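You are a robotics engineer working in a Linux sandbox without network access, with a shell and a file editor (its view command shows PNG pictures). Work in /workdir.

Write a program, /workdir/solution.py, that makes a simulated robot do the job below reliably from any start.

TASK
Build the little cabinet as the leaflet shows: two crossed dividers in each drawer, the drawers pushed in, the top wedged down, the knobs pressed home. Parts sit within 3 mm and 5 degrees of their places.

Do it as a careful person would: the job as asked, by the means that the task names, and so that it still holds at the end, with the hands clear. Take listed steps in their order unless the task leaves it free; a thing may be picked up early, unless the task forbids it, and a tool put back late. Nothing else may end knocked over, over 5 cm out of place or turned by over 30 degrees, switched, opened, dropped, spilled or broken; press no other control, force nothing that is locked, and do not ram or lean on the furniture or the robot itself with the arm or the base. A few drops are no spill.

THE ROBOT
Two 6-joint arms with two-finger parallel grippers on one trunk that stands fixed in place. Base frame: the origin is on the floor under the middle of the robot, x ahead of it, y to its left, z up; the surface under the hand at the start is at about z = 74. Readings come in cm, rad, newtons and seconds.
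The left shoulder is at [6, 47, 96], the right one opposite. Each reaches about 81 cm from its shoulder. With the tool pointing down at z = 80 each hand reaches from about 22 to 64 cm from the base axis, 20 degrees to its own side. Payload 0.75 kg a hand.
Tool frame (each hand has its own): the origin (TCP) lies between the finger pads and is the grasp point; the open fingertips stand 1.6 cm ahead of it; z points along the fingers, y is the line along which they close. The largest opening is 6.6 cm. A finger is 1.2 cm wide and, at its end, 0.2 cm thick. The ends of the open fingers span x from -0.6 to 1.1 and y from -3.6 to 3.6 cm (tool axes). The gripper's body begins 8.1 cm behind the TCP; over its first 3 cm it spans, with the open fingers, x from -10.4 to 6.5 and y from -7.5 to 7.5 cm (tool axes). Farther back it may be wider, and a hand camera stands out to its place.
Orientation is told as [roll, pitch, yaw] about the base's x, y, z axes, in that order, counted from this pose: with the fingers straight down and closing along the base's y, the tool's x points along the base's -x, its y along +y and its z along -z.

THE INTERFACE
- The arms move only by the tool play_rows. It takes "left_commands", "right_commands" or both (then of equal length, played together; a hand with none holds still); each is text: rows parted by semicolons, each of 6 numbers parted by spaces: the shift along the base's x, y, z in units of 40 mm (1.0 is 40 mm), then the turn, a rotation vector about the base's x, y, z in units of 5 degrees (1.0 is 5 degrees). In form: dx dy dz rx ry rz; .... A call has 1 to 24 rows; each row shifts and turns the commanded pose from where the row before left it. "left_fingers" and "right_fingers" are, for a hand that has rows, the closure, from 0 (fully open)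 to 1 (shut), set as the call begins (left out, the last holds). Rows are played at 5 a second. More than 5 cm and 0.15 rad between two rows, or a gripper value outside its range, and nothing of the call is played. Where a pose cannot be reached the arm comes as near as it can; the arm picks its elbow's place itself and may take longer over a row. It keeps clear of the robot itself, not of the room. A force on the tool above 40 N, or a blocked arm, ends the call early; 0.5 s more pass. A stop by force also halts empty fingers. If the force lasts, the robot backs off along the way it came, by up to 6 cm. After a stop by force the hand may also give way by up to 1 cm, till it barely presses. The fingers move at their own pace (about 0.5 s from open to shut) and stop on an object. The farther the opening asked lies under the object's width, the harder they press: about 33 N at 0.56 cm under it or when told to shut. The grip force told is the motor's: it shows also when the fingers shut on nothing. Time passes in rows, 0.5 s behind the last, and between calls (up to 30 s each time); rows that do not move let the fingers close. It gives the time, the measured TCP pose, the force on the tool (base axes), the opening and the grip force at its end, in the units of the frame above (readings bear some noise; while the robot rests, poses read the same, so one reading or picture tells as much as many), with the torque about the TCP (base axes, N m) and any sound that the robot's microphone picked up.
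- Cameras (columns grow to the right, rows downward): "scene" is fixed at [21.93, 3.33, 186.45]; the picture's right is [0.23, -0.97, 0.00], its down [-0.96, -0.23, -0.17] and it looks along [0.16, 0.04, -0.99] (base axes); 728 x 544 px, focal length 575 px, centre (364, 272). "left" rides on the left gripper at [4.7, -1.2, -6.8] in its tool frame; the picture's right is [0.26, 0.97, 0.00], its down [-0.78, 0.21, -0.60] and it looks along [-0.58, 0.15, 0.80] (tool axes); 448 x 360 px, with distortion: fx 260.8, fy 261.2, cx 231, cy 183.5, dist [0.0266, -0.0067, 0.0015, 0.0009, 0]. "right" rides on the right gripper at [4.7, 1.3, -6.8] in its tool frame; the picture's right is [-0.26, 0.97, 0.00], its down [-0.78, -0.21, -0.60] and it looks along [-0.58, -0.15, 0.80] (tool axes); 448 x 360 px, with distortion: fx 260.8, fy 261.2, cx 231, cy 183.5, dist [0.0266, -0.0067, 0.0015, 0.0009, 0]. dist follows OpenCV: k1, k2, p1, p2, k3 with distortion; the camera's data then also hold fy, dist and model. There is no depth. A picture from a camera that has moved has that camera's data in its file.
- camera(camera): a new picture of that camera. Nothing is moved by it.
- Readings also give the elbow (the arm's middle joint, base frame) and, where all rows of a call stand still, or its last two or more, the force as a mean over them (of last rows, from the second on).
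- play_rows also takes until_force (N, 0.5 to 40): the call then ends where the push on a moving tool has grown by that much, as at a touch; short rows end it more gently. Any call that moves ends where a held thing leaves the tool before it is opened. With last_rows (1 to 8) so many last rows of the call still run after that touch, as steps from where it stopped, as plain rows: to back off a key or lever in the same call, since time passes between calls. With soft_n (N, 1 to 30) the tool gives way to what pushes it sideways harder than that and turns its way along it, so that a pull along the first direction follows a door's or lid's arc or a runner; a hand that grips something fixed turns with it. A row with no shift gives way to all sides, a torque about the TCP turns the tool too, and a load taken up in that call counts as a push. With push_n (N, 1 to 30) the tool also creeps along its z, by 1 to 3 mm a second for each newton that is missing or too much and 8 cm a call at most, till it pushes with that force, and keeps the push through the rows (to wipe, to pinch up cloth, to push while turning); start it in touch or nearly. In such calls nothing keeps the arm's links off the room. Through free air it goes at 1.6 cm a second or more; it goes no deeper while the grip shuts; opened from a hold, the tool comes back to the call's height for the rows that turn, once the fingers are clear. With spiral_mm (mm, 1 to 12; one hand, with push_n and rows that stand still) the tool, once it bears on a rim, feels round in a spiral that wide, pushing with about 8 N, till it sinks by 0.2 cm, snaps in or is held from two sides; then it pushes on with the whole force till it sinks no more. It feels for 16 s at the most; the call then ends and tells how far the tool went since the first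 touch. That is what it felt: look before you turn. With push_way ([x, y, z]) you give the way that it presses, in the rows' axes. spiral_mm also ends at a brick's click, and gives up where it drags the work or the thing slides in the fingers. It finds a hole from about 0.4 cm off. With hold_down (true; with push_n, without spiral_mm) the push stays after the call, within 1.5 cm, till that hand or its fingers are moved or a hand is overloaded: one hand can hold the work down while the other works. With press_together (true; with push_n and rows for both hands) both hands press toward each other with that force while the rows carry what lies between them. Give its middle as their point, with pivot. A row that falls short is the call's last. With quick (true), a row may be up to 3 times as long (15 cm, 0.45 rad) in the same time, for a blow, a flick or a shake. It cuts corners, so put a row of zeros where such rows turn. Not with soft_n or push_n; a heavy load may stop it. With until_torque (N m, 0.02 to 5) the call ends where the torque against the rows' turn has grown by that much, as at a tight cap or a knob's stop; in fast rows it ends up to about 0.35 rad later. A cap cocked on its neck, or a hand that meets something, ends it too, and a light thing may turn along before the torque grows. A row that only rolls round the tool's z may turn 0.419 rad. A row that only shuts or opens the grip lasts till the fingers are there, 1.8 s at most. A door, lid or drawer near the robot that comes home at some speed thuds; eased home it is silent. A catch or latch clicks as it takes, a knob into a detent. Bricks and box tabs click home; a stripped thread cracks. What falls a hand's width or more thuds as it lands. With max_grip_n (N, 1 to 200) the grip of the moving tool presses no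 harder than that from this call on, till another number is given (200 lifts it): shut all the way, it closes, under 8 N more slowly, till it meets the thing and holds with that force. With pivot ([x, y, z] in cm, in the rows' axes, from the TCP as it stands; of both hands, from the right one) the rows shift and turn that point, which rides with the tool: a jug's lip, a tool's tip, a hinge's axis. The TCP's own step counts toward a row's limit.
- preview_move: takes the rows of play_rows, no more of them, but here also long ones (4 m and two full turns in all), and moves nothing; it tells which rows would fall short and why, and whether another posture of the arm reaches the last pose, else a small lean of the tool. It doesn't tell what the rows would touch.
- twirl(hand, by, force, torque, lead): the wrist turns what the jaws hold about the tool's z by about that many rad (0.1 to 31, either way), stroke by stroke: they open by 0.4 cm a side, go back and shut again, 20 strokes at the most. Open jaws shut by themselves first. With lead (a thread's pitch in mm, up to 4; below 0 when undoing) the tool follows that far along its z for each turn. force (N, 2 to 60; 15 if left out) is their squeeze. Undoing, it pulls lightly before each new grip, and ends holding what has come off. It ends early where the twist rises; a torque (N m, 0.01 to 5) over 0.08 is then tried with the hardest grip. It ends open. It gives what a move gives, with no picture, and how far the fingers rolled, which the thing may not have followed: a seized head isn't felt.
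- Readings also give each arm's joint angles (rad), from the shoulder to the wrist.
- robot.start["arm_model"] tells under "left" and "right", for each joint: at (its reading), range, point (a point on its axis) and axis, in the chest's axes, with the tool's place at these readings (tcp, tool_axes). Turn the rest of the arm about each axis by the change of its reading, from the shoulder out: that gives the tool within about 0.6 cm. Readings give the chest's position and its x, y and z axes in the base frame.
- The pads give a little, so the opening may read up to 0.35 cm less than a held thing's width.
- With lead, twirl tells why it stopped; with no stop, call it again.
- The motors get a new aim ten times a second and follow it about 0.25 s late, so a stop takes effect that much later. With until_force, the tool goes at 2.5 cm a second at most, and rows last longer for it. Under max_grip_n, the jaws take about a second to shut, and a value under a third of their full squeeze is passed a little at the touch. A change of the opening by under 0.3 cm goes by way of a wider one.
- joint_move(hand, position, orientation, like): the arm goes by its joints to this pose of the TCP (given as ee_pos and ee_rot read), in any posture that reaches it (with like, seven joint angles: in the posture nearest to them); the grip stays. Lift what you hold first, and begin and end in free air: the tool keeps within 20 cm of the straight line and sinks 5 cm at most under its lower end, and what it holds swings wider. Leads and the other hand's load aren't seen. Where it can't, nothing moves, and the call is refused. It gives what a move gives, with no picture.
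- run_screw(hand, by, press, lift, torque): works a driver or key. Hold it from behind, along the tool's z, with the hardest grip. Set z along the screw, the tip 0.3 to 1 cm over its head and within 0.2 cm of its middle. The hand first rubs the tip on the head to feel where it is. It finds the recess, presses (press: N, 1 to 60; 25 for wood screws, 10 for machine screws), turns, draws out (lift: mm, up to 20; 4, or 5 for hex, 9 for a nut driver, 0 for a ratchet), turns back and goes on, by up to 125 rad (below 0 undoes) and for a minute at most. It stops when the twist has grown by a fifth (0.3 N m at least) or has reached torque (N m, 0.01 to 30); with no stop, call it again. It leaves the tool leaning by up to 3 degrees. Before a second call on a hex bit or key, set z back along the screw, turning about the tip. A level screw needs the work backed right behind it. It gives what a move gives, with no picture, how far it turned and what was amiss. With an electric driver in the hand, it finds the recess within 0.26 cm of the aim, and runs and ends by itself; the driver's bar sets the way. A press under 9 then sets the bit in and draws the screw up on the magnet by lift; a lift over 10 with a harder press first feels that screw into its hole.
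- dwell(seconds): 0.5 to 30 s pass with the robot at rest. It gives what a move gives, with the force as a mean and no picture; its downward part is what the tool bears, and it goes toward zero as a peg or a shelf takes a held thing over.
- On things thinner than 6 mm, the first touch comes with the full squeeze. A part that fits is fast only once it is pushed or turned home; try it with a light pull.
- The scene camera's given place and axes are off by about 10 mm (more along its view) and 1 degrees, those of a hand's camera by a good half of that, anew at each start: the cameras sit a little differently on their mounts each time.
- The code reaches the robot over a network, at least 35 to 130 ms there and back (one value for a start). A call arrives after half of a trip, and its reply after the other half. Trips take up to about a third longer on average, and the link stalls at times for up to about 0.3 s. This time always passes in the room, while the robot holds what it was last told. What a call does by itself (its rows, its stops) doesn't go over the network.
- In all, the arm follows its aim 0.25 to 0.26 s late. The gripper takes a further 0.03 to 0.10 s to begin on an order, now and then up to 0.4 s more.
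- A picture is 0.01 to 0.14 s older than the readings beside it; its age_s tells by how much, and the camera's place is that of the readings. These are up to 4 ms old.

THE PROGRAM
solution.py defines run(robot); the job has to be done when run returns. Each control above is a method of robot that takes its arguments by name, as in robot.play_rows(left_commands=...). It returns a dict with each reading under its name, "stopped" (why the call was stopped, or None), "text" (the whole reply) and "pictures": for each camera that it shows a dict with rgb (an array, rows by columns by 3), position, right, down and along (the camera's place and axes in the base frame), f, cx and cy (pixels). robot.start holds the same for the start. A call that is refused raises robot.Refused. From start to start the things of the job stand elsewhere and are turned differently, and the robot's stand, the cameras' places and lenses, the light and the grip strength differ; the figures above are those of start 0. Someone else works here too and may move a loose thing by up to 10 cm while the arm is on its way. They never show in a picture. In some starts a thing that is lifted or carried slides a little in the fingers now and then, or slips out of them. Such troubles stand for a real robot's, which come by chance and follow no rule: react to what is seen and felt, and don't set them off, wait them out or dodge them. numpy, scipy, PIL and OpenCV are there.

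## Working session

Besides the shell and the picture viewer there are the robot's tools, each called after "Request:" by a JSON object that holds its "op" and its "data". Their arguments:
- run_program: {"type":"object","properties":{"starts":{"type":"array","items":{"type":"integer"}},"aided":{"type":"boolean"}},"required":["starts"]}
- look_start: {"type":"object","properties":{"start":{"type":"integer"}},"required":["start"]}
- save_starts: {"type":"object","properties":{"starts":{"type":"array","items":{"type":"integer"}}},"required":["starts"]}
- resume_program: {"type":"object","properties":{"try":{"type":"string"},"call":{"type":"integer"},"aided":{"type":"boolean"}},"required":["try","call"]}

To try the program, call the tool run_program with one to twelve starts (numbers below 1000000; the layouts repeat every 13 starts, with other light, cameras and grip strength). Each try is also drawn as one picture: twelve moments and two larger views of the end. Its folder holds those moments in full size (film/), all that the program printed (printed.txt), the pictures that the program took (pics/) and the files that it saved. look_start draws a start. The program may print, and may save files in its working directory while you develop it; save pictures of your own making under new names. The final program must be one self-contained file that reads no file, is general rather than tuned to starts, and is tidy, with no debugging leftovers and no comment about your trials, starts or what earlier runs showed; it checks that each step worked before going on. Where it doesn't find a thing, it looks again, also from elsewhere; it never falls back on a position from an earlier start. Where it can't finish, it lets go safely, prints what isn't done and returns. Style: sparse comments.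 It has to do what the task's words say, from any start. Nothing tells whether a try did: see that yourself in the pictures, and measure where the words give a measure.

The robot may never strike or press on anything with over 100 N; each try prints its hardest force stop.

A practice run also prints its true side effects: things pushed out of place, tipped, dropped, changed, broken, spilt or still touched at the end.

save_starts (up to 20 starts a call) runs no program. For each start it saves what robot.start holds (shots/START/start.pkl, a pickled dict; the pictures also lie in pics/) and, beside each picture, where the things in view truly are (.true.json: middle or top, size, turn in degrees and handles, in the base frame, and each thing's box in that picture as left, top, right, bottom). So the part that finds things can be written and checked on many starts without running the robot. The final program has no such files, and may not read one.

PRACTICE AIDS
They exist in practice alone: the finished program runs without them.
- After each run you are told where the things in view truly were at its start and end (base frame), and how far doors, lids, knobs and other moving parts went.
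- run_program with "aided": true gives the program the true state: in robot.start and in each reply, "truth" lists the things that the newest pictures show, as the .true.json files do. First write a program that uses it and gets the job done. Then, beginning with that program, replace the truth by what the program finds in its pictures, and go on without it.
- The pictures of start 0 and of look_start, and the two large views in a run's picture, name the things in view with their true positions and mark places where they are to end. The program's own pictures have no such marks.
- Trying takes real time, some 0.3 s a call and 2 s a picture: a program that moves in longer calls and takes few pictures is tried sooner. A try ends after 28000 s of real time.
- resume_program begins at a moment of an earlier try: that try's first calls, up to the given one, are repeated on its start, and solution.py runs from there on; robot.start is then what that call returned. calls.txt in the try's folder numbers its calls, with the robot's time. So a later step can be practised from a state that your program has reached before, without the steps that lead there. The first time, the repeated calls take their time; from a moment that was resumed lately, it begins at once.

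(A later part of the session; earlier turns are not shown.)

```bash
cd /workdir; cat src/e_vision.py; cat src/d_parts.py
```

```text
DIRECTIONS = 12


def spread(shift, turn):
    """Covariance of a pose from the deviations of its shift and turn, in its own axes."""
    return np.diag(np.concatenate([np.broadcast_to(shift, 3), np.broadcast_to(turn, 3)]) ** 2 + 1e-8)


def spread_about(T, shift, turn):
    """The same, with the deviations told at the pose T within the frame."""
    carry = np.kron(np.eye(2), T[:3, :3])
    carry[:3, 3:] = skew(T[:3, 3]) @ T[:3, :3]
    return carry @ spread(shift, turn) @ carry.T


class Frame:
    """A pose that rides on its parent, with the shape that stands there, if any."""

    def __init__(self, local, parent=None, shape=None, name=""):
        self.local, self.parent, self.shape, self.name = local, parent, shape, name
        self.seat = self.home = None

    @property
    def T(self):
        return self.local if self.parent is None else self.parent.T @ self.local

    @property
    def place(self):
        return self.T[:3, 3]

    def put(self, T, parent=None):
        self.local, self.parent = T if parent is None else inv(parent.T) @ T, parent

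    @property
    def root(self):
        return self if self.parent is None else self.parent.root

    def rides_on(self, other):
        return self is other or (self.parent is not None and self.parent.rides_on(other))

    def nudge(self, twist):
        self.local = self.local @ pose(twist[:3], rot(twist[3:]))

    def twist_to(self, local):
        step = inv(self.local) @ local
        return np.concatenate([step[:3, 3], rotvec(step[:3, :3])])


def given_pose(picture):
    u, _, v = np.linalg.svd(np.array([picture["right"], picture["down"], picture["along"]], float).T)
    return pose(picture["position"], u @ v)


def edge_maps(image):
    """For each direction, how much of an edge runs that way through each pixel."""
    gx, gy = (cv2.Sobel(image, cv2.CV_32F, *order) / 8 for order in ((1, 0), (0, 1)))
    xx, xy, yy = (cv2.GaussianBlur(cv2.transform(a * b, np.ones((1, 3))), (0, 0), 0.8)
                  for a, b in ((gx, gx), (gx, gy), (gy, gy)))
    maps = []
    for k in range(DIRECTIONS):
        c, s = math.cos(k * math.pi / DIRECTIONS), math.sin(k * math.pi / DIRECTIONS)
        across = np.maximum(xx * (s * s) - xy * (2 * s * c) + yy * (c * c), 0)
        edge = np.maximum(np.sqrt(across) - 1.5 * np.sqrt(np.maximum(xx + yy - across, 0)), 0) ** 2
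        maps.append((255 * edge / (edge + 36)).astype(np.uint8))
    return maps


def widened(maps, blur):
    kernel = np.ones((2 * blur - 1,) * 2, np.uint8)
    return np.array([cv2.GaussianBlur(cv2.dilate(m, kernel), (0, 0), 0.6 * blur) for m in maps])


def direction_index(rise, run):
    return np.round(np.arctan2(rise, run) * DIRECTIONS / math.pi).astype(int) % DIRECTIONS


class View:
    """A picture, the frame of its camera, and the robot's own parts that stand in the way."""

    def __init__(self, picture, frame, blockers=()):
        self.frame, self.blockers = frame, list(blockers)
        self.rgb = np.asarray(picture["rgb"])
        self.focal = vec(picture["f"], picture.get("fy") or picture["f"])
        self.centre = vec(picture["cx"], picture["cy"])
        self.dist = np.zeros(5) if picture.get("dist") is None else np.array(picture["dist"], float)
        self.size = vec(*self.rgb.shape[1::-1])
        self.image = cv2.GaussianBlur(self.rgb.astype(np.float32), (0, 0), 0.7)
        self.image *= 110 / max(50.0, float(np.percentile(self.image, 65)))
        self._maps = {}

    def frozen(self, fixtures):
        """Keeps the view valid when the arms move on, and lets the fixtures block it too."""
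        self.frame = Frame(self.frame.T)
        self.blockers = [Frame(member.T, None, member.shape) for member in self.blockers + fixtures]
        return self

    def lens(self, points):
        depth = np.maximum(points[..., 2], 0.1)
        x, y = points[..., 0] / depth, points[..., 1] / depth
        k1, k2, p1, p2, k3 = self.dist
        r2 = np.minimum(x * x + y * y, 2.0)
        gain = 1 + r2 * (k1 + r2 * (k2 + r2 * k3))
        return np.stack([x * gain + 2 * p1 * x * y + p2 * (r2 + 2 * x * x),
                         y * gain + p1 * (r2 + 2 * y * y) + 2 * p2 * x * y], -1) * self.focal + self.centre

    def project(self, points):
        return self.lens(apply(inv(self.frame.T), points))

    def rays(self, pixels):
        K = np.array([[self.focal[0], 0, self.centre[0]], [0, self.focal[1], self.centre[1]], [0, 0, 1]])
        plain = cv2.undistortPoints(np.asarray(pixels, float).reshape(-1, 1, 2), K, self.dist).reshape(-1, 2)
        return np.column_stack([plain, np.ones(len(plain))]) @ self.frame.T[:3, :3].T

    def on_level(self, pixels, z):
        eye, rays = self.frame.place, self.rays(pixels)
        return eye + rays * ((z - eye[2]) / np.minimum(rays[:, 2], -1e-3))[:, None]

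    def sees(self, points, things, margin=0.12):
        T = self.frame.T
        local = apply(inv(T), points)
        pixels = self.lens(local)
        seen = (local[:, 2] > 3.3) & np.all((pixels > 3) & (pixels < self.size - 4), 1)
        for group, grow in ((self.blockers, margin), (things, -0.006)):
            for thing in group:
                if seen.any():
                    back = inv(thing.T)
                    seen[seen] = ~thing.shape.hides(apply(back, T[:3, 3]), apply(back, points[seen]), grow)
        return seen

    def maps(self, blur):
        if blur not in self._maps:
            if 0 not in self._maps:
                self._maps[0] = edge_maps(self.image)
            self._maps[blur] = widened(self._maps[0], blur)
        return self._maps[blur]

    def crossings(self, pixels, along, reach, keep=3):
        """Offsets and strengths of the strongest picture edges across each sample."""
        across = along[:, ::-1] * (-1, 1)
        steps = np.arange(-reach - 1, reach + 1.01, 0.5)
        profile = 0
        for k in (-1.5, 0, 1.5):
            grid = (pixels[:, None] + across[:, None] * steps[:, None] + along[:, None] * k).astype(np.float32)
            profile = profile + cv2.remap(self.image, grid[..., 0], grid[..., 1], cv2.INTER_LINEAR,
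                                          borderMode=cv2.BORDER_REPLICATE) / 3
        slope = np.linalg.norm(profile[:, 2:] - profile[:, :-2], axis=2)
        before, here, after = slope[:, :-2], slope[:, 1:-1], slope[:, 2:]
        peaks = np.where((here >= after) & (here > before), here, 0)
        offsets = steps[2:-2] + 0.25 * (before - after) / np.minimum(before - 2 * here + after, -1e-6)
        best = np.argsort(-peaks, 1)[:, :keep]
        strength = np.take_along_axis(peaks, best, 1)
        return np.where(strength > 0, np.take_along_axis(offsets, best, 1), 99), strength


class Outline:
    """Samples of the things' edges in one view, and how they move with the free frames."""

    def __init__(self, view, shown, things, free=(), step=5.0):
        self.view, self.shown = view, list(shown)
        T = view.frame.T
        points, ways, owner = [np.zeros((0, 3))], [np.zeros((0, 3))], [np.zeros(0, int)]
        for k, thing in enumerate(self.shown):
            M = thing.T
            p, w = thing.shape.samples(apply(inv(M), T[:3, 3]), step / view.focal[0])
            points.append(apply(M, p)), ways.append(w @ M[:3, :3].T), owner.append(np.full(len(p), k))
        points, ways, owner = np.concatenate(points), np.concatenate(ways), np.concatenate(owner)
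        seen = view.sees(points, things)
        points, ways, self.owner = points[seen], ways[seen], owner[seen]
        self.points, self.pixels = points, view.project(points)
        slopes = np.stack([view.project(points + 0.001 * axis) - self.pixels for axis in np.eye(3)], -1) / 0.001
        along = np.einsum("nij,nj->ni", slopes, ways)
        self.along = along / np.maximum(np.linalg.norm(along, axis=1, keepdims=True), 1e-9)
        self.motion = np.zeros((len(points), 2, 6 * len(free)))
        for k, frame in enumerate(free):
            sense = np.array([t.rides_on(frame) for t in self.shown], float)[self.owner] - view.frame.rides_on(frame)
            M = frame.T
            turning = np.cross(M[:3, :3].T, (points - M[:3, 3])[:, None]).transpose(0, 2, 1)
            self.motion[:, :, 6 * k:6 * k + 6] = sense[:, None, None] * np.concatenate(
                [slopes @ M[:3, :3], slopes @ turning], 2)
        self.across = np.einsum("ni,nij->nj", self.along[:, ::-1] * (-1, 1), self.motion)

    def merit(self, twists, blur):
        """Summed edge evidence for each of many twists."""
        maps = self.view.maps(blur)
        way = direction_index(self.along[:, 1], self.along[:, 0])
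        u = (twists @ self.motion[:, 0].T + self.pixels[:, 0] + 0.5).astype(int).clip(0, maps.shape[2] - 1)
        v = (twists @ self.motion[:, 1].T + self.pixels[:, 1] + 0.5).astype(int).clip(0, maps.shape[1] - 1)
        return maps[way, v, u].sum(1) / 255


class Fit:
    """Moves the free frames, within their joint prior, till the shown things' edges match the views."""

    def __init__(self, views, shown, things, free, prior, step=5.0):
        self.views, self.shown, self.things, self.step = views, list(shown), list(things), step
        self.free, self.prior = list(free), prior
        self.origin = self.state()
        self.weight = np.linalg.inv(self.prior)
        self.covariance, self.support, self.score = self.prior, {}, 0.0

    def outlines(self, step):
        found = [Outline(view, self.shown, self.things, self.free, step) for view in self.views]
        return [o for o in found if len(o.pixels)]

    def pull(self):
        return np.concatenate([frame.twist_to(local) for frame, local in zip(self.free, self.origin)])

    def state(self):
        return [frame.local for frame in self.free]

    def restore(self, state=None):
        for frame, local in zip(self.free, state or self.origin):
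            frame.local = local

    def step_by(self, twist):
        for k, frame in enumerate(self.free):
            frame.nudge(twist[6 * k:6 * k + 6])

    def refine(self, reaches=(5, 3, 2)):
        for reach in reaches:
            outlines = self.outlines(self.step)
            if not outlines:
                self.support, self.score = {}, 0.0
                return self
            found = [o.view.crossings(o.pixels, o.along, reach) for o in outlines]
            offsets, strength = (np.concatenate(part) for part in zip(*found))
            trust = np.clip((strength - 1.5) / 9, 0, 1) * (0.3 + 0.7 * strength / (strength[:, :1] + 1e-6))
            J = np.concatenate([o.across for o in outlines])
            pull, twist, rows = self.pull(), np.zeros(J.shape[1]), np.arange(len(J))
            for scale in np.geomspace(0.7 * reach, max(0.5, 0.2 * reach), 6):
                weights = trust / (1 + ((offsets - (J @ twist)[:, None]) / scale) ** 2) ** 2
                pick = weights.argmax(1)
                w = 0.5 * weights[rows, pick]
                H = J.T @ (J * w[:, None]) + self.weight
                twist = np.linalg.solve(H, J.T @ (w * offsets[rows, pick]) + self.weight @ pull)
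            self.step_by(twist)
        self.covariance = np.linalg.inv(H)
        hit = (np.clip((strength - 1.5) / 5, 0, 1) * np.exp(-0.5 * ((offsets - (J @ twist)[:, None]) / 0.7) ** 2)).max(1)
        owner = np.concatenate([o.owner for o in outlines])
        self.support = {t: (float(hit[owner == k].mean()), int(np.sum(owner == k)))
                        for k, t in enumerate(self.shown) if np.any(owner == k)}
        pull = self.pull()
        self.score = float(np.sum(hit - 0.25) - 0.5 * pull @ self.weight @ pull)
        return self

    def doubt(self):
        """By how many pixels the edges of the least certain thing may be off."""
        worst = 0.0
        for o in self.outlines(2 * self.step):
            variance = np.sum((o.across @ self.prior) * o.across, 1)
            worst = max(worst, np.max(np.bincount(o.owner, variance) / np.maximum(np.bincount(o.owner), 1)))
        return math.sqrt(worst)

    def guesses(self, count, tries):
        """Twists, drawn from the prior and bred, under which many edges match."""
        outlines = self.outlines(1.7 * self.step)
        if not outlines:
            return []
        J = np.concatenate([o.across for o in outlines])
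        root = np.linalg.cholesky(self.prior)
        seen = J @ root
        doubt = math.sqrt(np.mean(np.sum(seen ** 2, 1)))
        gains, axes = np.linalg.eigh(seen.T @ seen / len(J))
        gains = np.sqrt(np.maximum(gains, 1e-12))
        rng = np.random.default_rng(0)
        flock = rng.normal(size=(tries, len(root))) * (gains > 0.3) * 1.3
        for blur in [b for b in (6, 4) if b < doubt] + [2, 1]:
            for _ in range(2):
                merit = sum(o.merit(flock @ (root @ axes).T, blur) for o in outlines) - 0.3 * np.sum(flock ** 2, 1)
                leaders, order = [], np.argsort(-merit)
                while len(order) and len(leaders) < 24:
                    leaders.append(flock[order[0]])
                    order = order[np.linalg.norm((flock[order] - leaders[-1]) * gains, axis=1) > blur + 0.5]
                noise = np.minimum(0.5 * blur / gains, 0.5) * (gains > 0.3)
                flock = np.concatenate([leaders, np.repeat(leaders, 40, 0) + rng.normal(
                    size=(40 * len(leaders), len(root))) * noise])
        return [root @ axes @ leader for leader in leaders[:count]]

    def search(self, count=3, tries=2500):
        start, results = self.state(), []
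        for twist in [np.zeros(len(self.prior))] + self.guesses(count, tries):
            self.restore(start)
            self.step_by(twist)
            self.refine((4, 2))
            results.append((self.score, self.state()))
        self.restore(max(results, key=lambda result: result[0])[1])
        return self.refine((3, 2))

    def matches(self):
        """For each thing that shows well enough, the share of its edges that were found; for one on the table, together
        with all that it bears."""
        found = {}
        for thing in self.things:
            members = [entry for other, entry in self.support.items() if other is thing or other.root is thing]
            total = sum(count for _, count in members)
            if total >= (25 if thing.parent is None and thing.shape.radius > 5 else 8):
                found[thing] = sum(share * count for share, count in members) / total
        return found

    def overall(self, least=12):
        total = sum(count for _, count in self.support.values())
        return sum(share * count for share, count in self.support.values()) / total if total >= least else 0.0
# The kit. Every part's axes are those of the finished cabinet: x from front to back, y to the left, z up.

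TABLE = 74.0
FOOT_HEIGHT, SIDE_Y, SIDE_HEIGHT, TENON_DEPTH, TENON_TOP = 2.2, 7.2, 13.0, 1.5, 16.6
RUNNER_TOPS = (0.0, 4.6, 9.2)
GROOVE_X = 4.7
TOP_THICKNESS = 1.2
PEG_LENGTH, KNOB_HEIGHT, HOLE_HEIGHT = 1.05, 1.95, 2.0
KNOB_HEAD = -KNOB_HEIGHT * EX
DRAWER_HALF, DRAWER_HEIGHT, DRAWER_FLOOR, CROSSING_X = 4.85, 3.6, 0.55, 0.35


def mirrored(xs, ys, zs):
    return [(xs, ys, zs), (xs, (-ys[1], -ys[0]), zs)]


def peg_hole(middle, u, v, count=16):
    turn = np.arange(count + 1) * 2 * math.pi / count
    rim, out = middle + 0.44 * (np.outer(np.cos(turn), u) + np.outer(np.sin(turn), v)), np.cross(u, v)
    return [(a, b, out, out, True) for a, b in zip(rim, rim[1:])]


def side_shape(sign):
    """The left (+1) or right (-1) side, about the middle of the shoulder that stands on the foot."""
    def inward(a, b):
        return -sign * a, -sign * b
    board = (-0.6, 0.6)
    return Shape([((-5.6, 5.6), board, (0, SIDE_HEIGHT)), ((-3, 3), board, (-TENON_DEPTH, 0)),
                  ((-2, 2), board, (0, TENON_TOP))]
                 + [((-5.4, 4.3), inward(0.6, 1.3), (z - 0.8, z)) for z in RUNNER_TOPS[1:]],
                 [((4.32, 5.06), inward(0.1, 1), (-1, 14)), ((-0.67, 0.67), (-1, 1), (14.1, 15.38))], bevel=0.012)


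def drawer_shape():
    inside = (DRAWER_FLOOR, 4)
    return Shape([((-DRAWER_HALF, DRAWER_HALF), (-6.5, 6.5), (0, DRAWER_HEIGHT))],
                 [((-3.25, 3.95), (-5.6, 5.6), inside), ((-0.02, 0.72), (-5.9, 5.9), inside),
                  ((-3.55, 4.25), (-0.37, 0.37), inside)],
                 lines=peg_hole(vec(-DRAWER_HALF, 0, HOLE_HEIGHT), EZ, EY), bevel=0.012)


def finger_shape(sign):
    """One finger, about the place of its tip when the jaws are shut."""
    def at(x, y, z):
        return vec(x, sign * (y + 0.102 * (1.47 - z) + 0.016 * (x - 0.3)), z)
    inner = vec(0, -sign, -0.05)
    lines = [(at(-0.144, 0, 1.47), at(0.837, 0, 1.47), inner, inner, True),
             (at(-0.144, 0, 1.47), at(-2.253, 0, -4.5), inner, inner, True),
             (at(0.216, 0, -0.312), at(-1.1, 0, -4), inner, inner, True),
             (at(0.216, 0, -0.312), at(0.921, 0, -4), inner, inner, True),
             (at(0.834, 0.178, 1.47), at(1.54, 1.3, -2), EX, EX, True)]
    tip = [at(x, y, 1.47) for x in (-0.144, 0.837) for y in (0, 0.178)]
    waist = [at(x, y, -2.4) for x in (-1.51, 1.62) for y in (0, 1.42)]
    root = [at(x, y, -7.6) for x in (-3.3, 2.3) for y in (0, 2.3)]
    return Shape(lines=lines, pieces=[tip + waist, waist + root])


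FOOT = Shape([((-6.1, 6.1), (-9.8, 9.8), (-FOOT_HEIGHT, 0))], mirrored((-3.07, 3.07), (6.53, 7.87), (-1.7, 1)))
SIDES = {sign: side_shape(sign) for sign in (1, -1)}
BACK = Shape([((-0.3, 0.3), (-7, 7), (0, 12.9))], bevel=0.015)
TOP = Shape([((-6.1, 6.1), (-9.8, 9.8), (0, TOP_THICKNESS)), ((-0.8, 0.8), (-3.6, 3.6), (0, 4))],
            mirrored((-2.09, 2.09), (6.52, 7.88), (-1, 2)) + [((-1, 1), (-2.4, 2.4), (TOP_THICKNESS, 2.8))])
DRAWER = drawer_shape()
LONG_DIVIDER = Shape([((-0.3, 0.3), (-5.83, 5.83), (0, 3))], [((-1, 1), (-0.37, 0.37), (1.45, 4))], bevel=0.018)
SHORT_DIVIDER = Shape([((-0.3, 0.3), (-3.83, 3.83), (0, 3))], [((-1, 1), (-0.37, 0.37), (-1, 1.55))], bevel=0.018)
DIVIDERS = (LONG_DIVIDER, SHORT_DIVIDER)
BOARDS = (*SIDES.values(), BACK, *DIVIDERS)
LIGHT_PARTS = (FOOT, TOP, DRAWER, *BOARDS)
SLOTS = [(pose((4.5 * k - 11.22, 0, 0.6)), DIVIDERS[k % 2]) for k in range(6)]
PANEL_RACK = Shape([((-8, 8), (-8, 8), (0, 2.2))])
DIVIDER_RACK = Shape([((-13, 13), (-6.75, 6.75), (0, 1.6))])
SLOTTED = {PANEL_RACK: Shape([((-8, 8), (-8, 8), (0, 2.2))], [((-7.15, 7.15), (-6.39, -5.65), (0.55, 3))]
                             + [((-3.1, 3.1), (y - 0.68, y + 0.68), (0.55, 3)) for y in (-1.02, 6)]),
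           DIVIDER_RACK: Shape([((-13, 13), (-6.75, 6.75), (0, 1.6))], [
               (slot[0, 3] + vec(-0.38, 0.38), vec(-1, 1) * (shape.high[1] + 0.15), (0.6, 2)) for slot, shape in SLOTS])}
KNOB_BLOCK = Shape([((-6.5, 6.5), (-2, 2), (0, 1.6))],
                   lines=[line for x in (-4.5, 0, 4.5) for line in peg_hole(vec(x, 0, 1.6), EX, EY)])
WEDGE = convex_shape([(x, y, z) for x, z in ((-2.3, 0), (-2.3, 1.29), (2.17, 0.85), (2.3, 0.72), (2.3, 0))
                      for y in (-0.6, 0.6)])
KNOB = turned_shape([(-KNOB_HEIGHT, 0), (-1.88, 0.6), (-1.68, 1.08), (-0.85, 1.1), (-0.55, 0.62), (-0.3, 0.62), (-0.12, 0.72),
                     (0, 0.72), (0, 0.385), (0.93, 0.385), (PEG_LENGTH, 0.28), (PEG_LENGTH, 0)])
FINGERS = {sign: finger_shape(sign) for sign in (1, -1)}
PALM = Shape(pieces=[box_corners((-3.3, 1.9), (-7.5, 7.5), (-10.5, -7.6)), box_corners((-3.6, 1.6), (-3, 3), (-22, -10)),
                     box_corners((-10.4, -3), (-2.4, 2.4), (-15.5, -8.1)), box_corners((1.9, 6.5), (-2.6, 2.6), (-10, -6.4))])
LIMB = Shape([((-3, 3), (-3.5, 3.5), (-2, 32))])
STAND = Shape([((-20, 18), (-70, 70), (60, 83.5)), ((-30, -14), (-70, 70), (60, 150))]
              + mirrored((-4, 16.5), (36.5, 57.5), (60, 86)) + mirrored((-1, 13), (40, 54), (60, 100)))


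def resting(shape, turn=(0, 0, 0)):
    """The pose in which a shape, so turned, rests on the table with its middle over the origin."""
    R = rot(turn)
    return pose(-(R @ shape.middle) * (1, 1, 0) + EZ * (TABLE - (shape.corners @ R[2]).min()), R)
```

```bash
cd /workdir; cat src/j_plan.py
```

```text
STAND_OFF, LIFT, HOVER, RACK_DEPTH, SLOT_DEPTH = 5.0, 2.6, 2.5, 1.5, 1.0
AWKWARD = 4.0
HOLD_DOWN, COUNTER, SNAP_FORCE = 23.0, 0.4, 24.0
HALF_TURN = flat(0, 0, 0, math.pi)
TIP_CORNERS = FINGER_TIP + box_corners((-0.49, 0.49), (-0.18, 0.18), (0,))


class Grip:
    """A way to hold a part: the tool's pose in the part's axes, the width held, and what speaks against it."""

    def __init__(self, tip, across, ahead, width, spare, cost):
        R = np.column_stack([np.cross(across, ahead), across, ahead])
        self.T, self.width, self.cost = pose(tip - R @ FINGER_TIP, R), width, cost
        self.opening, self.parting = min(width + spare, OPEN), width + min(spare, 1.0)


def fan(middles, across, width, leans, beyond=1.0, spare=1.6, cost=0.0, down=-EZ, best=0):
    """Grips whose tips reach beyond each middle, leant about the line of closing by so many degrees."""
    return [Grip(middle + beyond * ahead, flip * across, ahead, width, spare, cost + ((lean - best) / 70) ** 2)
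            for lean in (range(-leans, leans + 1, 10) if isinstance(leans, int) else leans)
            for ahead in [rot(across * lean * DEG) @ down] for middle in middles for flip in (1, -1)]


def low_fan(point, across, width, leans, cost=0.0, best=0, spare=1.6, down=-EZ):
    """Grips on a low part, with the lowest corner of the tips as low as the point."""
    return [grip for lean in leans for grip in fan([point - down * 0.49 * abs(math.sin(lean * DEG))], across, width,
                                                   [lean], 0, spare, cost, down, best)]


def divider_grips(y, half):
    """Across its thickness from above and, for when it has fallen, from other sides and across its height."""
    return (fan([(0, -y, 2.4), (0, y, 2.4)], EX, 0.6, 50) + fan([(0, -y, 0.6), (0, y, 0.6)], EX, 0.6, 50, cost=1, down=EZ)
            + [grip for end in (-1, 1) for grip in fan([(0, end * (half - 0.5), 1.5)], EX, 0.6, 40, cost=1, down=-end * EY)
               + low_fan(vec(-0.14, end * y, 1.5), EZ, 3.0, range(-55, 56, 11), 1, spare=1.2, down=-EX)])


def pushes(point, way):
    """Poses of the shut fingers whose foremost edge bears on a point along the way."""
    basis = rot(np.cross(-EZ, way) * QUARTER) if abs(way[2]) < 0.5 else np.eye(3)
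    for heading, lean, roll in itertools.product(range(0, 360, 30), (15, 30, 45, 60), range(0, 360, 45)):
        R = basis @ tool_axes(heading * DEG, lean * DEG, roll * DEG)
        corners = TIP_CORNERS @ R.T
        foremost = corners[corners @ way > (corners @ way).max() - 0.03].mean(0)
        if R[2, 2] < -0.49:
            yield Grip(point - foremost + R @ FINGER_TIP, R[:, 1], R[:, 2], 0, 0, (lean / 50) ** 2)


class Kind:
    """How parts of one shape are handled: their mass, their grips, the turns that leave them alike, grips that serve
    only to move them about the table, and angles by which the closing fingers can turn them into line."""

    def __init__(self, mass, grips, likes=(HALF_TURN,), table_grips=(), skews=()):
        self.mass, self.grips, self.table_grips = mass, grips, list(table_grips)
        self.likes = np.array([np.eye(4), *likes, *[flat(0, 0, 0, skew * DEG) for skew in skews]])
        self.like_costs = vec(0, *[0] * len(likes), *[3 + abs(skew) / 10 for skew in skews])


SIDE_GRIPS = (fan([(0, 0, 14.9)], EX, 4.0, 70) + fan([(0, 0, 12.9)], EY, 1.2, 70, cost=3)
              + fan([(0, 0, 13.9)], EX, 4.0, (-90, -70, -60, -50, 50, 60, 70, 90), 0, cost=4))
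LEANS = range(-45, 46, 9)
KINDS = {
    FOOT: Kind(0.31, fan([(0, y, -0.5) for y in (-8.83, 8.83)], EY, 1.93, 40, 0.8, 0.65)),
    SIDES[1]: Kind(0.11, SIDE_GRIPS, ()),
    SIDES[-1]: Kind(0.11, SIDE_GRIPS, ()),
    BACK: Kind(0.065, [grip for y in (0, -1.5, 1.5, -3, 3) for grip in fan([(0, y, 12.1)], EX, 0.6, 70, cost=0.1 * y * y)],
               [moved(np.eye(4), turn=math.pi * axis, about=BACK.middle) for axis in (EX, EY, EZ)]),
    TOP: Kind(0.19, fan([(0, 0, 3.3)], EX, 1.6, 50, 1.2)),
    DRAWER: Kind(0.17, fan([(-4.05, y, 2.6) for y in (-1.9, 1.9)], EX, 1.6, 50), (),
                 fan([(4.4, y, 2.6) for y in (-1.9, 1.9)], EX, 0.9, 30, cost=0.5)),
    LONG_DIVIDER: Kind(0.012, divider_grips(1.5, LONG_DIVIDER.high[1])),
    SHORT_DIVIDER: Kind(0.008, divider_grips(1.8, SHORT_DIVIDER.high[1])),
    WEDGE: Kind(0.005, low_fan(vec(-1.5, 0, 0.25), EY, 1.2, LEANS[:6], best=-25)
                + low_fan(vec(-1.5, 0, 0.25), EY, 1.2, LEANS[6:], 1), (),
                [grip for x in (0, -1.5, 1.2) for grip in low_fan(vec(x, 0, 0.25), EY, 1.2, LEANS, 0.2 + abs(x) / 5, spare=2.8)]
                + low_fan(0.25 * EZ, EY, 1.2, LEANS) + low_fan(0.25 * EZ, EX, 4.6, LEANS, 7), (-35, -25, -15, 15, 25, 35)),
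    KNOB: Kind(0.005, [grip for roll in range(-90, 91, 15) for grip in fan(
        [(-1.35, 0, 0)], rot(EX * roll * DEG) @ EY, 2.2, (15, 25, 35, 45, 55), 0.55, down=EX, best=25)],
        [pose(R=rot(EX * roll * DEG)) for roll in range(15, 360, 15)]),
}


class Seat(Frame):
    """Where a part belongs. In its own axes: its leading points, its way in, and the offset at which it enters best."""

    def __init__(self, local, parent=None, depth=0.0, leads=((0, 0, 0),), way=-EZ, entry=(0, 0, 0), shorts=(0.0,),
                 wobble=0.012, tight=False):
        super().__init__(local, parent)
        self.wobble, self.drifts = wobble, []
        self.depth, self.shorts, self.own_way, self.entry, self.tight = depth, shorts, way, vec(*entry), tight
        self.leads = np.array(leads, float)
        self.lead = self.leads.mean(0)

    @property
    def way(self):
        return self.T[:3, :3] @ self.own_way

    def has(self, thing):
        """Whether the thing has been let go in this seat, though it may not be home."""
        return thing.parent is self.parent and thing.seat is not None and norm(thing.seat.place - self.place) < 0.1

    def shortfall(self, thing):
        return (self.place - thing.place) @ self.way

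    def short_by(self, distance, beside=0):
        return self.T @ pose(beside - distance * self.own_way)


class Plan:
    def __init__(self, cost, arm, grip, like=None, short=0.0):
        self.cost, self.arm, self.grip, self.like, self.short = cost, arm, grip, like, short
        self.interim = None


# By hand, grip and shortfall: a lower bound of the cost, and a function that tells the rest.
Placings = collections.namedtuple("Placings", "grips shorts bounds surcharge")


def cheapest(bounds, surcharge, tries=2000):
    """The index of the least cost, and that cost, given lower bounds and a function that tells the rest."""
    best, least = None, math.inf
    for index in zip(*np.unravel_index(np.argsort(bounds, axis=None)[:tries], bounds.shape)):
        if bounds[index] >= least:
            break
        cost = bounds[index] + surcharge(*index)
        if cost < least:
            best, least = index, float(cost)
    return best, least


@contextlib.contextmanager
def imagined(*moves):
    """Lets things stand for a while at other poses, each given with what it would ride on."""
    before = [(thing, thing.local, thing.parent) for thing, _, _ in moves]
    for thing, T, parent in moves:
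        thing.put(T, parent)
    try:
        yield
    finally:
        for thing, local, parent in before:
            thing.local, thing.parent = local, parent


class Planner(Survey):
    """Chooses the hand and the grip with which a part can be both taken and placed."""

    def room(self, arm, qs, gap, skip=(), alone=True):
        """The cost of how near the hand comes to things; infinite if it would touch."""
        least = self.clearance(arm, qs, gap, skip=skip, alone=alone).min()
        return math.inf if least < 0.12 else 2 * math.exp(-least / 0.25)

    def room_at(self, arm, thing, T, qs, gap, alone=True):
        """The same, with the thing standing at another pose."""
        with imagined((thing, T, None)):
            return self.room(arm, qs, gap, alone=alone)

    def placings(self, thing, seat, only=None):
        """The ways to bring a thing to its seat: by either hand, or by one only while the other stays where it is."""
        kind = KINDS[thing.shape]
        grips = kind.grips + kind.table_grips * (seat.parent is None)
        tools = np.array([grip.T for grip in grips])[:, None]
        ends, hover = np.array([seat.short_by(short) for short in seat.shorts]) @ tools, seat.short_by(seat.depth + HOVER) @ tools
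        qs, strains = zip(*[arm.reach(ends, backed(ends, 4), hover) for arm in self.arms])
        bounds = (np.array(strains) + [[grip.cost] for grip in grips] + 0.5 * np.array(seat.shorts)
                  + np.maximum(0, -ends[..., 2, 0]) + np.where(hover[..., 2, 2] > -0.15, math.inf, 0))
        bounds[[only not in (None, arm) for arm in self.arms]] = math.inf

        @functools.cache
        def surcharge(a, g, s):
            arm, run = self.arms[a], qs[a][g, s]
            cost = self.room_at(arm, thing, seat.short_by(seat.shorts[s], seat.entry), run[:2], grips[g].parting, not only)
            if cost < math.inf:
                cost += self.room(arm, run[2:], grips[g].width, [thing])
            return cost + (0.15 * max(0, SNAP_FORCE - arm.strength(run[0], seat.way)) if seat.tight else 0)
        return Placings(grips, seat.shorts, bounds, surcharge)

    def plan(self, thing, placings, start=None):
        """The best of the placings for which the thing can also be taken from its start; None if there is none."""
        (grips, shorts, put_bounds, put_surcharge), kind = placings, KINDS[thing.shape]
        start = thing.T if start is None else start
        tools = start @ kind.likes @ np.array([grip.T for grip in grips])[:, None]
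        qs, strains = map(np.array, zip(*[arm.reach(tools, backed(tools, STAND_OFF), pose(LIFT * EZ) @ tools)
                                          for arm in self.arms]))
        bounds = (strains + kind.like_costs + 0.03 * np.abs(qs[..., 0, 5])
                  + np.where(tools[..., 2, 2] > -0.15, math.inf, 0.3 * (1 + tools[..., 2, 2])))

        @functools.cache
        def take_surcharge(a, g, k):
            return self.room_at(self.arms[a], thing, start, qs[a, g, k, :2], grips[g].opening)

        def surcharge(a, g, s, k):
            cost = put_surcharge(a, g, s)
            return cost + take_surcharge(a, g, k) if cost < math.inf else cost
        index, cost = cheapest(put_bounds[..., None] + bounds[:, :, None], surcharge)
        return index and Plan(cost, self.arms[index[0]], grips[index[1]], kind.likes[index[3]], shorts[index[2]])

    def plan_push(self, thing, seat, points, arms, force, crowding=None):
        """The hand and its pose for pushing the thing home at one of the points, with a force; None if there is none.
        If the other hand is to stay at work, `crowding` tells what a posture costs on that account."""
        grips, alone = [grip for point in points for grip in pushes(point, seat.own_way)], crowding is None
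        tools = np.array([grip.T for grip in grips])
        qs, strains = map(np.array, zip(*[arm.reach(seat.short_by(0.5) @ tools, thing.T @ pose(-1.5 * seat.own_way) @ tools,
                                                    seat.short_by(-0.3) @ tools) for arm in arms]))

        def surcharge(a, g):
            arm, run = arms[a], qs[a, g]
            cost = self.room(arm, run[1:2], 0, alone=alone)
            if cost < math.inf:
                cost += self.room_at(arm, thing, seat.T, run[:1], 0) + self.room(arm, run[2:], 0, [thing], alone)
                cost += 0 if alone else crowding(run[2])
            return cost + 0.01 * rows_between(arm.q, run[1]) + 0.3 * max(0, norm(force) - arm.strength(run[2], unit(force)))
        index, cost = cheapest(strains + [grip.cost for grip in grips], surcharge, 500)
        return index and Plan(cost, arms[index[0]], grips[index[1]])

    def gaps_at(self, shape, poses, things):
        """The least distance of a shape from the things, at each pose."""
        points = shape.skin(1.2)
        cloud = np.array([apply(T, points) for T in poses])
        return least_gap(cloud, np.zeros(len(points)), things, False)

    def on_the_table(self, shape, T):
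        cells = np.round(cells_of(apply(T, shape.middle + 1.1 * (shape.corners - shape.middle)))).astype(int)
        return bool(np.all((cells >= 0) & (cells < self.table.shape)) and self.table[tuple(cells.T)].all())

    def free_places(self, thing, near, avoid, count=1500):
        """Poses on the table, about a point and the nearest first, at which the thing would have room, and how much."""
        rest = RESTS[thing.shape][0] if thing.shape in RESTS else resting(thing.shape, levelling(thing.T))
        offsets = self.rng.normal(size=(count, 2)) * self.rng.uniform(2, 24, (count, 1))
        sway = 0.6 if thing.shape is KNOB or (thing.shape is not WEDGE and rest[2, 2] > 0.9) else math.pi
        poses = [flat(*(near + offset), 0, yaw_of(thing.T) * (thing.shape is not KNOB) + self.rng.uniform(-sway, sway)) @ rest
                 for offset in offsets[np.argsort(np.linalg.norm(offsets, axis=1))]]
        gaps, margins = (self.gaps_at(thing.shape, poses, things) for things in (self.obstacles([thing]), avoid))
        return [(T, gap) for T, gap, margin in zip(poses, gaps, margins)
                if gap > 1.5 and margin > 0.5 and self.on_the_table(thing.shape, T)]

    def cost_of(self, thing, placings):
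        plan = self.plan(thing, placings)
        return plan.cost if plan else math.inf

    def plan_move(self, thing, near, onward, avoid):
        """A free place about a point and the plan that puts the thing there; `onward` tells the cost of going on from it."""
        grips = KINDS[thing.shape].grips + KINDS[thing.shape].table_grips
        easiest = self.plan(thing, Placings(grips, (0.0,), np.tile([[grip.cost] for grip in grips], (2, 1, 1)), lambda *_: 0.0))
        found, places = [], self.free_places(thing, near, avoid) if easiest else []
        for k, (T, gap) in enumerate(places[::1 + len(places) // 150]):
            plan = len(found) < 5 and self.plan(thing, self.placings(thing, Seat(T)))
            if plan and plan.cost < easiest.cost + 2 + 0.04 * k:
                with imagined((thing, T, None)):
                    cost = onward()
                found += [(cost + plan.cost - 0.6 * gap, Seat(T), plan)] * (cost < math.inf)
        return min(found, key=lambda entry: entry[0])[1:] if found else None

    def plan_stopover(self, divider):
        """A seat in the rack for a fallen divider, upright or else on end, with its cost and its plan; None if there is none."""
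        rack, half, found = self.the(DIVIDER_RACK), divider.shape.high[1], []
        taken = [thing.local[0, 3] for thing in self.things if thing.parent is rack and thing is not divider]
        for slot, shape in SLOTS:
            if shape is divider.shape and all(abs(x - slot[0, 3]) > 1 for x in taken):
                upright = Seat(slot, rack, RACK_DEPTH, (half * EY, -half * EY))
                on_end = [Seat(slot @ turn @ pose((0, 1.5, half), rot(EX * QUARTER)), rack, SLOT_DEPTH,
                               [(0, -half, 0), (0, -half, 3)], -EY, wobble=0.07) for turn in (np.eye(4), HALF_TURN)]
                for seat in [upright] + on_end:
                    plan = self.plan(divider, self.placings(divider, seat))
                    if plan:
                        with imagined((divider, seat.T, rack)):
                            onward = 0 if seat is upright else 5 + self.cost_of(divider, self.placings(divider, upright))
                        found += [(plan.cost + onward, seat, plan)] * (onward < math.inf)
        return min(found, key=lambda entry: entry[0]) if found else None

    def plan_shove(self, thing):
        """A hand, and where its shut fingers begin and end a sweep that takes the thing to a handier place; or None."""
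        corners, middle, sweeps = apply(thing.T, thing.shape.corners), middle_of(thing), []
        lowered = flat(*middle[:2], 0) @ resting(thing.shape, rotvec(levelled(thing.T)[:3, :3]))
        for heading, length in itertools.product(range(0, 360, 20), (3, 6, 10)):
            way = rot(EZ * heading * DEG) @ EX
            poses = [moved(thing.T, share * length * way) for share in np.linspace(0, 1, 5)] + [moved(lowered, length * way)]
            gaps, behind = self.gaps_at(thing.shape, poses, self.obstacles([thing])), ((middle - corners) @ way).max()
            reach = min(abs(norm((middle + length * way - shoulder)[:2]) - 42) for shoulder in SHOULDER.values())
            grazing = max(0, min(gaps[0], 0) - gaps[:-1].min())
            if grazing < 0.8 and self.on_the_table(thing.shape, poses[-1]):
                sweeps.append((0.3 * reach - gaps[-1] + 5 * grazing + 0.2 * behind + self.rng.uniform(0, 0.5),
                               pose(-(behind + 1.5) * way), pose((length - behind) * way)))
        turns = [tool_axes(*angles * DEG) for angles in np.mgrid[0:360:30, 0:56:11, 0:360:45].reshape(3, -1).T]
        tools = np.array([pose(vec(*middle[:2], corners[:, 2].min() + 0.3 - (TIP_CORNERS @ R[2]).min())
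                               - R @ FINGER_TIP * (1, 1, 0), R) for R in turns])
        if not sweeps:
            return None
        costs, starts, ends = (np.array(column)[:, None] for column in zip(*sweeps))
        starts, ends = starts @ tools, ends @ tools
        qs, strains = map(np.array, zip(*[arm.reach(pose(LIFT * EZ) @ starts, starts, ends) for arm in self.arms]))

        def surcharge(a, s, g):
            arm, run = self.arms[a], qs[a, s, g]
            return self.room(arm, run[:2], 0) + self.room(arm, np.linspace(run[1], run[2], 5), 0, [thing])
        index, _ = cheapest(strains + costs + tools[:, 2, 2], surcharge)
        return index and (self.arms[index[0]], starts[index[1:]], ends[index[1:]])

    def plan_handover(self, thing, placings):
        """A pose in the air at which the thing can change hands, the giver's plan and the taker's."""
        found = []
        for x, y, yaw in itertools.product((28, 33), (-5, 0, 5), (-20, 0, 20)):
            T = flat(x, y, TABLE + 12, yaw * DEG)
            taking = self.gaps_at(thing.shape, [T], self.obstacles([thing]))[0] > 2.5 and self.plan(thing, placings, T)
            if taking:
                with taking.arm.imagined(taking.arm.joints(T @ taking.like @ taking.grip.T)):
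                    giving = self.plan(thing, self.placings(thing, Seat(T), self.other(taking.arm)))
                if giving:
                    found.append((giving.cost + taking.cost, T, giving, taking))
        return min(found, key=lambda entry: entry[0])[1:] if found else None
```

```bash
cd /workdir; ls runs | tail -12; grep -v ' look ' runs/042_start31/log.txt | grep -v ' lag ' | grep -n -E '=====|RECOVER|TROUBLE|HANDY|SHOVE|FOUND|SLIP|SLID|!!|GRASP' | cut -c1-190 | awk '/===== top/{p=1} p' | head -70
```

```text
040_start4
040_start7
041_start28
041_start29
042_start30
042_start31
042_start33
042_start35
042_start36
042_start37
042_start41
042_start47
106: 1088 c557  ===== top
107: 1088 c558  GRASP top left cost 1.14 lean 40 short 0.0 tip [ 0.   -0.77  2.38] z [ 0.   -0.64 -0.77] x [ 0.   -0.77  0.64]
111: 1129 c587  ===== wedge1
112: 1139 c591  HANDY wedge [63.22 -4.3  74.64] [ 0. -0.  1.]
113: 1139 c591  HANDY done False
114: 1139 c591  SHOVE wedge [63.22 -4.3  74.64]
115: 1139 c591  RECOVER False no grip brings the wedge to its place [2.66, 6.57]
116: 1160 c598  HANDY wedge [63.21 -4.35 74.64] [ 0. -0.  1.]
117: 1160 c598  HANDY done False
118: 1160 c598  SHOVE wedge [63.21 -4.35 74.64]
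119: 1160 c598  RECOVER True no grip brings the wedge to its place [2.66, 6.57]
120: 1172 c602  HANDY wedge [63.24 -4.3  74.64] [-0. -0.  1.]
121: 1172 c602  HANDY done False
122: 1172 c602  SHOVE wedge [63.24 -4.3  74.64]
123: 1172 c602  RECOVER False no grip brings the wedge to its place [2.66, 6.57]
124: 1184 c606  HANDY wedge [63.24 -4.28 74.64] [0. 0. 1.]
125: 1184 c606  HANDY done False
126: 1184 c606  SHOVE wedge [63.24 -4.28 74.64]
127: 1184 c606  RECOVER True no grip brings the wedge to its place [2.66, 6.57]
128: 1196 c610  HANDY wedge [63.24 -4.3  74.64] [0. 0. 1.]
129: 1196 c610  HANDY done False
130: 1196 c610  SHOVE wedge [63.24 -4.3  74.64]
131: 1196 c610  RECOVER False no grip brings the wedge to its place [2.66, 6.57]
132: 1210 c615  GRASP wedge left cost 1.75 lean 36 short 1.2 tip [-1.5   0.    0.54] z [ 0.59  0.   -0.81] x [ 0.81 -0.    0.59]
137: 1273 c659  ===== wedge-1
138: 1283 c663  HANDY wedge [63.24 -4.33 74.64] [ 0. -0.  1.]
139: 1283 c663  HANDY done False
140: 1283 c663  SHOVE wedge [63.24 -4.33 74.64]
141: 1283 c663  RECOVER False no grip brings the wedge to its place [0.01, 6.57]
142: 1306 c670  HANDY wedge [63.25 -4.3  74.64] [0. 0. 1.]
143: 1306 c670  HANDY done False
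144: 1306 c670  SHOVE wedge [63.25 -4.3  74.64]
145: 1306 c670  RECOVER True no grip brings the wedge to its place [0.01, 6.57]
146: 1317 c674  HANDY wedge [63.27 -4.26 74.64] [0. 0. 1.]
147: 1317 c674  HANDY done False
148: 1317 c674  SHOVE wedge [63.27 -4.26 74.64]
149: 1317 c674  RECOVER False no grip brings the wedge to its place [0.01, 6.57]
150: 1329 c678  HANDY wedge [63.25 -4.29 74.64] [ 0. -0.  1.]
151: 1329 c678  HANDY done False
152: 1329 c678  SHOVE wedge [63.25 -4.29 74.64]
153: 1329 c678  RECOVER True no grip brings the wedge to its place [0.01, 6.57]
154: 1340 c682  HANDY wedge [63.26 -4.28 74.64] [0. 0. 1.]
155: 1340 c682  HANDY done False
156: 1340 c682  SHOVE wedge [63.26 -4.28 74.64]
157: 1340 c682  RECOVER False no grip brings the wedge to its place [0.01, 6.57]
158: 1352 c686  HANDY wedge [63.26 -4.32 74.64] [ 0. -0.  1.]
159: 1352 c686  HANDY done False
160: 1352 c686  SHOVE wedge [63.26 -4.32 74.64]
161: 1352 c686  RECOVER True no grip brings the wedge to its place [0.01, 6.57]
162: 1364 c690  HANDY wedge [63.28 -4.27 74.64] [0. 0. 1.]
163: 1364 c690  HANDY done False
164: 1364 c690  SHOVE wedge [63.28 -4.27 74.64]
165: 1364 c690  RECOVER False no grip brings the wedge to its place [0.01, 6.57]
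166: 1376 c694  HANDY wedge [63.25 -4.32 74.64] [0. 0. 1.]
167: 1376 c694  HANDY done False
168: 1376 c694  SHOVE wedge [63.25 -4.32 74.64]
169: 1376 c694  TROUBLE no grip brings the wedge to its place [0.01, 6.57]
170: 1376 c694  ===== knob0
171: 1380 c697  GRASP knob right cost 3.07 lean 35 short 0.0 tip [-0.9   0.16 -0.27] z [ 0.82  0.29 -0.5 ] x [-0.57  0.41 -0.71]
199:   !! 773 None ['heard: snap']
202: 1511 c777  ===== knob1
203: 1516 c780  GRASP knob right cost 2.90 lean 35 short 0.0 tip [-0.9   0.27 -0.16] z [ 0.82  0.5  -0.29] x [-0.57  0.71 -0.41]
229:   !! 856 None ['heard: snap']
232: 1654 c860  ===== knob2
233: 1668 c866  GRASP knob right cost 2.21 lean 35 short 0.0 tip [-0.9   0.08 -0.3 ] z [ 0.82  0.15 -0.55] x [ 0.57 -0.21  0.79]
234: 1674 c868  RECOVER False the knob is not where it was [6.59, 3.76]
235: 1695 c874  GRASP knob right cost 2.23 lean 35 short 0.0 tip [-0.9   0.08 -0.3 ] z [ 0.82  0.15 -0.55] x [ 0.57 -0.21  0.79]
236: 1707 c877  RECOVER True the knob is not where it was [6.59, 3.77]
237: 1718 c881  GRASP knob right cost 2.23 lean 35 short 0.0 tip [-0.9   0.08 -0.3 ] z [ 0.82  0.15 -0.55] x [ 0.57 -0.21  0.79]
238: 1731 c884  RECOVER False the knob is not where it was [6.59, 3.77]
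```

```bash
cd /workdir; grep -v ' look ' runs/042_start31/log.txt | grep -v ' lag ' | cut -c1-190 | head -75; ls runs/042_start31/cp*
```

```text
    0 c0    ===== begin
   67 c28   ===== foot
   67 c29   SITE [44.  9.] 0 29s
  109 c33   GRASP wedge left cost 2.28 lean 27 short 0.0 tip [-1.5   0.    0.47] z [ 0.45  0.   -0.89] x [-0.89  0.   -0.45]
  118 c37     closed gap 1.1 grip 23.2 off mm [0.33 0.   0.24]
  119 c39      in hand mm [-0.59  0.01  0.02] deg [0.15 0.2  0.47] gap 1.1 wedge 
  126 c42      in hand mm [-0.59  0.05  0.08] deg [0.32 0.26 0.57] gap 1.1 wedge 
  133 c48   GRASP foot left cost 1.22 lean 0 short 0.0 tip [ 0.    8.83 -1.3 ] z [ 0.  0. -1.] x [ 1. -0.  0.]
  146 c56     closed gap 1.92 grip 23.0 off mm [-0.53  0.    0.89]
  148 c58      in hand mm [-1.18 -0.08  1.02] deg [ 2.15 -0.91  0.35] gap 1.92 foot 
  155 c61      in hand mm [-0.91 -0.66  2.84] deg [ 4.83 -0.29  0.18] gap 2.03 foot 
  164 c70   ===== sideL
  164 c71   GRASP left side left cost 1.56 lean 60 short 0.0 tip [ 0.   -0.87 14.4 ] z [ 0.   -0.87 -0.5 ] x [ 0.   -0.5   0.87]
  181 c77     closed gap 3.92 grip 23.1 off mm [-0.2  -0.    0.44]
  182 c79      in hand mm [-0.21  0.51  1.34] deg [-0.17  0.32  0.23] gap 3.92 left side 
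   !! 80 stopped in row 9 (left hand): the held thing left the tool; the commanded pose is now the measured one []
  185 c80   RECOVER False a move failed: stopped in row 9 (left hand): the held thing left the tool; the commanded pose is now the measured one [0.02, 6.59]
  241 c92   FOUND FALLEN  left side [38.9  -3.38 79.62] up [ 1.   -0.01  0.  ] from [50.4   2.47 75.5 ] 67s 
  278 c95   HANDY left side [38.89 -3.35 79.61] [1. 0. 0.]
  278 c95   HANDY done False
  278 c95   RECOVER True no grip brings the left side to its place [6.58, 6.59]
  278 c96   HANDY left side [38.89 -3.35 79.62] [1. 0. 0.]
  278 c96   HANDY done False
  278 c96   RECOVER False no grip brings the left side to its place [6.58, 6.59]
  278 c97   HANDY left side [38.89 -3.35 79.62] [1. 0. 0.]
  278 c97   HANDY done False
  278 c97   RECOVER True no grip brings the left side to its place [6.58, 6.59]
  278 c98   HANDY left side [38.89 -3.35 79.62] [1. 0. 0.]
  278 c98   GRASP left side left cost 5.10 lean 30 short 0.0 tip [-0.87  0.   12.4 ] z [-0.87  0.   -0.5 ] x [-0.5   0.    0.87]
  297 c103    closed gap 1.15 grip 23.3 off mm [ 1.01 -0.    0.26]
  299 c105     in hand mm [1.17 0.08 0.1 ] deg [0.1  0.1  0.05] gap 1.15 left side 
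  306 c108     in hand mm [1.22 0.03 0.05] deg [ 0.05  0.05 -0.03] gap 1.15 left side 
  313 c114  HANDY done True
  313 c114  GRASP left side left cost 4.60 lean 70 short 0.0 tip [-0.34  0.   11.96] z [-0.34  0.   -0.94] x [-0.94  0.    0.34]
  330 c121    closed gap 1.18 grip 23.4 off mm [-0.89  0.    0.18]
  331 c123     in hand mm [-0.42  0.06 -0.69] deg [-0.09  0.01 -0.32] gap 1.18 left side 
  344 c127     in hand mm [-0.23  0.11 -0.7 ] deg [-0.14  0.02 -0.19] gap 1.18 left side 
  365 c145  ===== sideR
  365 c146  GRASP right side right cost 0.74 lean 30 short 0.0 tip [ 0.    0.5  14.03] z [ 0.    0.5  -0.87] x [-0.    0.87  0.5 ]
  380 c152    closed gap 3.94 grip 22.9 off mm [-0.08  0.    0.79]
  382 c154     in hand mm [-0.24 -0.24  1.05] deg [0.18 0.14 0.04] gap 3.94 right side 
  385 c156     in hand mm [-0.4  -0.34  1.17] deg [ 0.33 -0.05 -0.03] gap 3.94 right side 
  416 c177  ===== back
  416 c178  GRASP back right cost 2.22 lean 60 short 0.0 tip [ 0.   -2.13 11.6 ] z [ 0.    0.87 -0.5 ] x [-0.    0.5   0.87]
  437 c184    closed gap 0.54 grip 23.2 off mm [-0.15 -0.   -0.96]
  439 c186     in hand SLID mm [-16.61   0.18   4.68] deg [-0.84 -7.84 -0.22] gap 0.65 back 
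   !! 187 stopped in row 1 (right hand): the held thing left the tool; the commanded pose is now the measured one []
  440 c187  RECOVER False a move failed: stopped in row 1 (right hand): the held thing left the tool; the commanded pose is now the measured one [6.61, 0.0]
  494 c200  RECOVER True the fallen back is not to be seen [6.61, 6.57]
  558 c207  FOUND FALLEN  back [ 50.5  -19.72  81.88] up [ 0.08 -0.14 -0.99] from [ 50.26 -19.52  75.5 ] 45s 
  586 c209  GRASP back right cost 2.22 lean 52 short 0.0 tip [ 0.   -2.13 11.6 ] z [ 0.    0.87 -0.5 ] x [-0.    0.5   0.87]
  601 c214    closed gap 0.53 grip 23.0 off mm [-0.62 -0.   -0.44]
  602 c216     in hand mm [-1.4   0.05 -1.9 ] deg [0.34 0.66 0.14] gap 0.53 back 
  617 c220     in hand mm [-1.26 -0.02 -1.4 ] deg [ 0.04  0.61 -0.06] gap 0.53 back 
  617 c220  GRASP back left cost 0.76 lean 20 short 0.0 tip [ 0.   -0.34 11.16] z [ 0.   -0.34 -0.94] x [ 0.   -0.94  0.34]
  629 c225    closed gap 0.51 grip 22.9 off mm [ 0.51  0.   -0.21]
  632 c228     in hand mm [ 0.64  0.19 -0.21] deg [-0.07  0.1   0.11] gap 0.51 back 
  644 c232     in hand mm [0.49 0.26 0.21] deg [ 0.14 -0.06  0.11] gap 0.51 back 
  669 c255  ===== div0l
  669 c256  GRASP long divider left cost 0.79 lean 0 short 0.0 tip [ 0.  -1.5  1.4] z [ 0.  0. -1.] x [-0.  1.  0.]
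  684 c261    closed gap 0.49 grip 23.2 off mm [0.66 0.   0.51]
  686 c263     in hand mm [-0.41  0.07  0.18] deg [-0.1   0.33  0.02] gap 0.49 long divider 
  690 c265     in hand mm [-0.63 -0.12  0.51] deg [-0.61  0.25 -0.  ] gap 0.49 long divider 
  711 c284  ===== div0s
  711 c285  GRASP short divider left cost 0.78 lean 0 short 0.0 tip [ 0.  -1.8  1.4] z [ 0.  0. -1.] x [-0.  1.  0.]
  720 c291    closed gap 0.51 grip 23.0 off mm [0.16 0.   0.1 ]
  722 c293     in hand mm [-1.17  0.01 -0.12] deg [ 0.22 -0.21  0.05] gap 0.51 short divider 
  729 c295     in hand mm [-1.15  0.01 -0.05] deg [ 0.28 -0.18  0.12] gap 0.51 short divider 
  745 c312  ===== div1l
  745 c313  GRASP long divider left cost 0.79 lean 0 short 0.0 tip [0.  1.5 1.4] z [ 0.  0. -1.] x [ 0. -1.  0.]
  757 c319    closed gap 0.51 grip 23.4 off mm [-0.57  0.    0.53]
  758 c321     in hand mm [-0.88  0.1   0.58] deg [ 0.04  0.12 -0.12] gap 0.51 long divider 
  768 c324     in hand mm [-0.92  0.13  0.66] deg [0.57 0.06 0.03] gap 0.51 long divider 
  790 c342  ===== div1s
  790 c343  GRASP short divider left cost 0.74 lean 0 short 0.0 tip [ 0.  -1.8  1.4] z [ 0.  0. -1.] x [-0.  1.  0.]
runs/042_start31/cp_0028_begin.pkl
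runs/042_start31/cp_0070_foot.pkl
runs/042_start31/cp_0145_sideL.pkl
runs/042_start31/cp_0177_sideR.pkl
runs/042_start31/cp_0255_back.pkl
runs/042_start31/cp_0284_div0l.pkl
runs/042_start31/cp_0312_div0s.pkl
runs/042_start31/cp_0342_div1l.pkl
runs/042_start31/cp_0375_div1s.pkl
runs/042_start31/cp_0406_div2l.pkl
runs/042_start31/cp_0434_div2s.pkl
runs/042_start31/cp_0479_drawer0.pkl
runs/042_start31/cp_0521_drawer1.pkl
runs/042_start31/cp_0557_drawer2.pkl
runs/042_start31/cp_0587_top.pkl
runs/042_start31/cp_0659_wedge1.pkl
runs/042_start31/cp_0777_knob0.pkl
runs/042_start31/cp_0860_knob1.pkl
```

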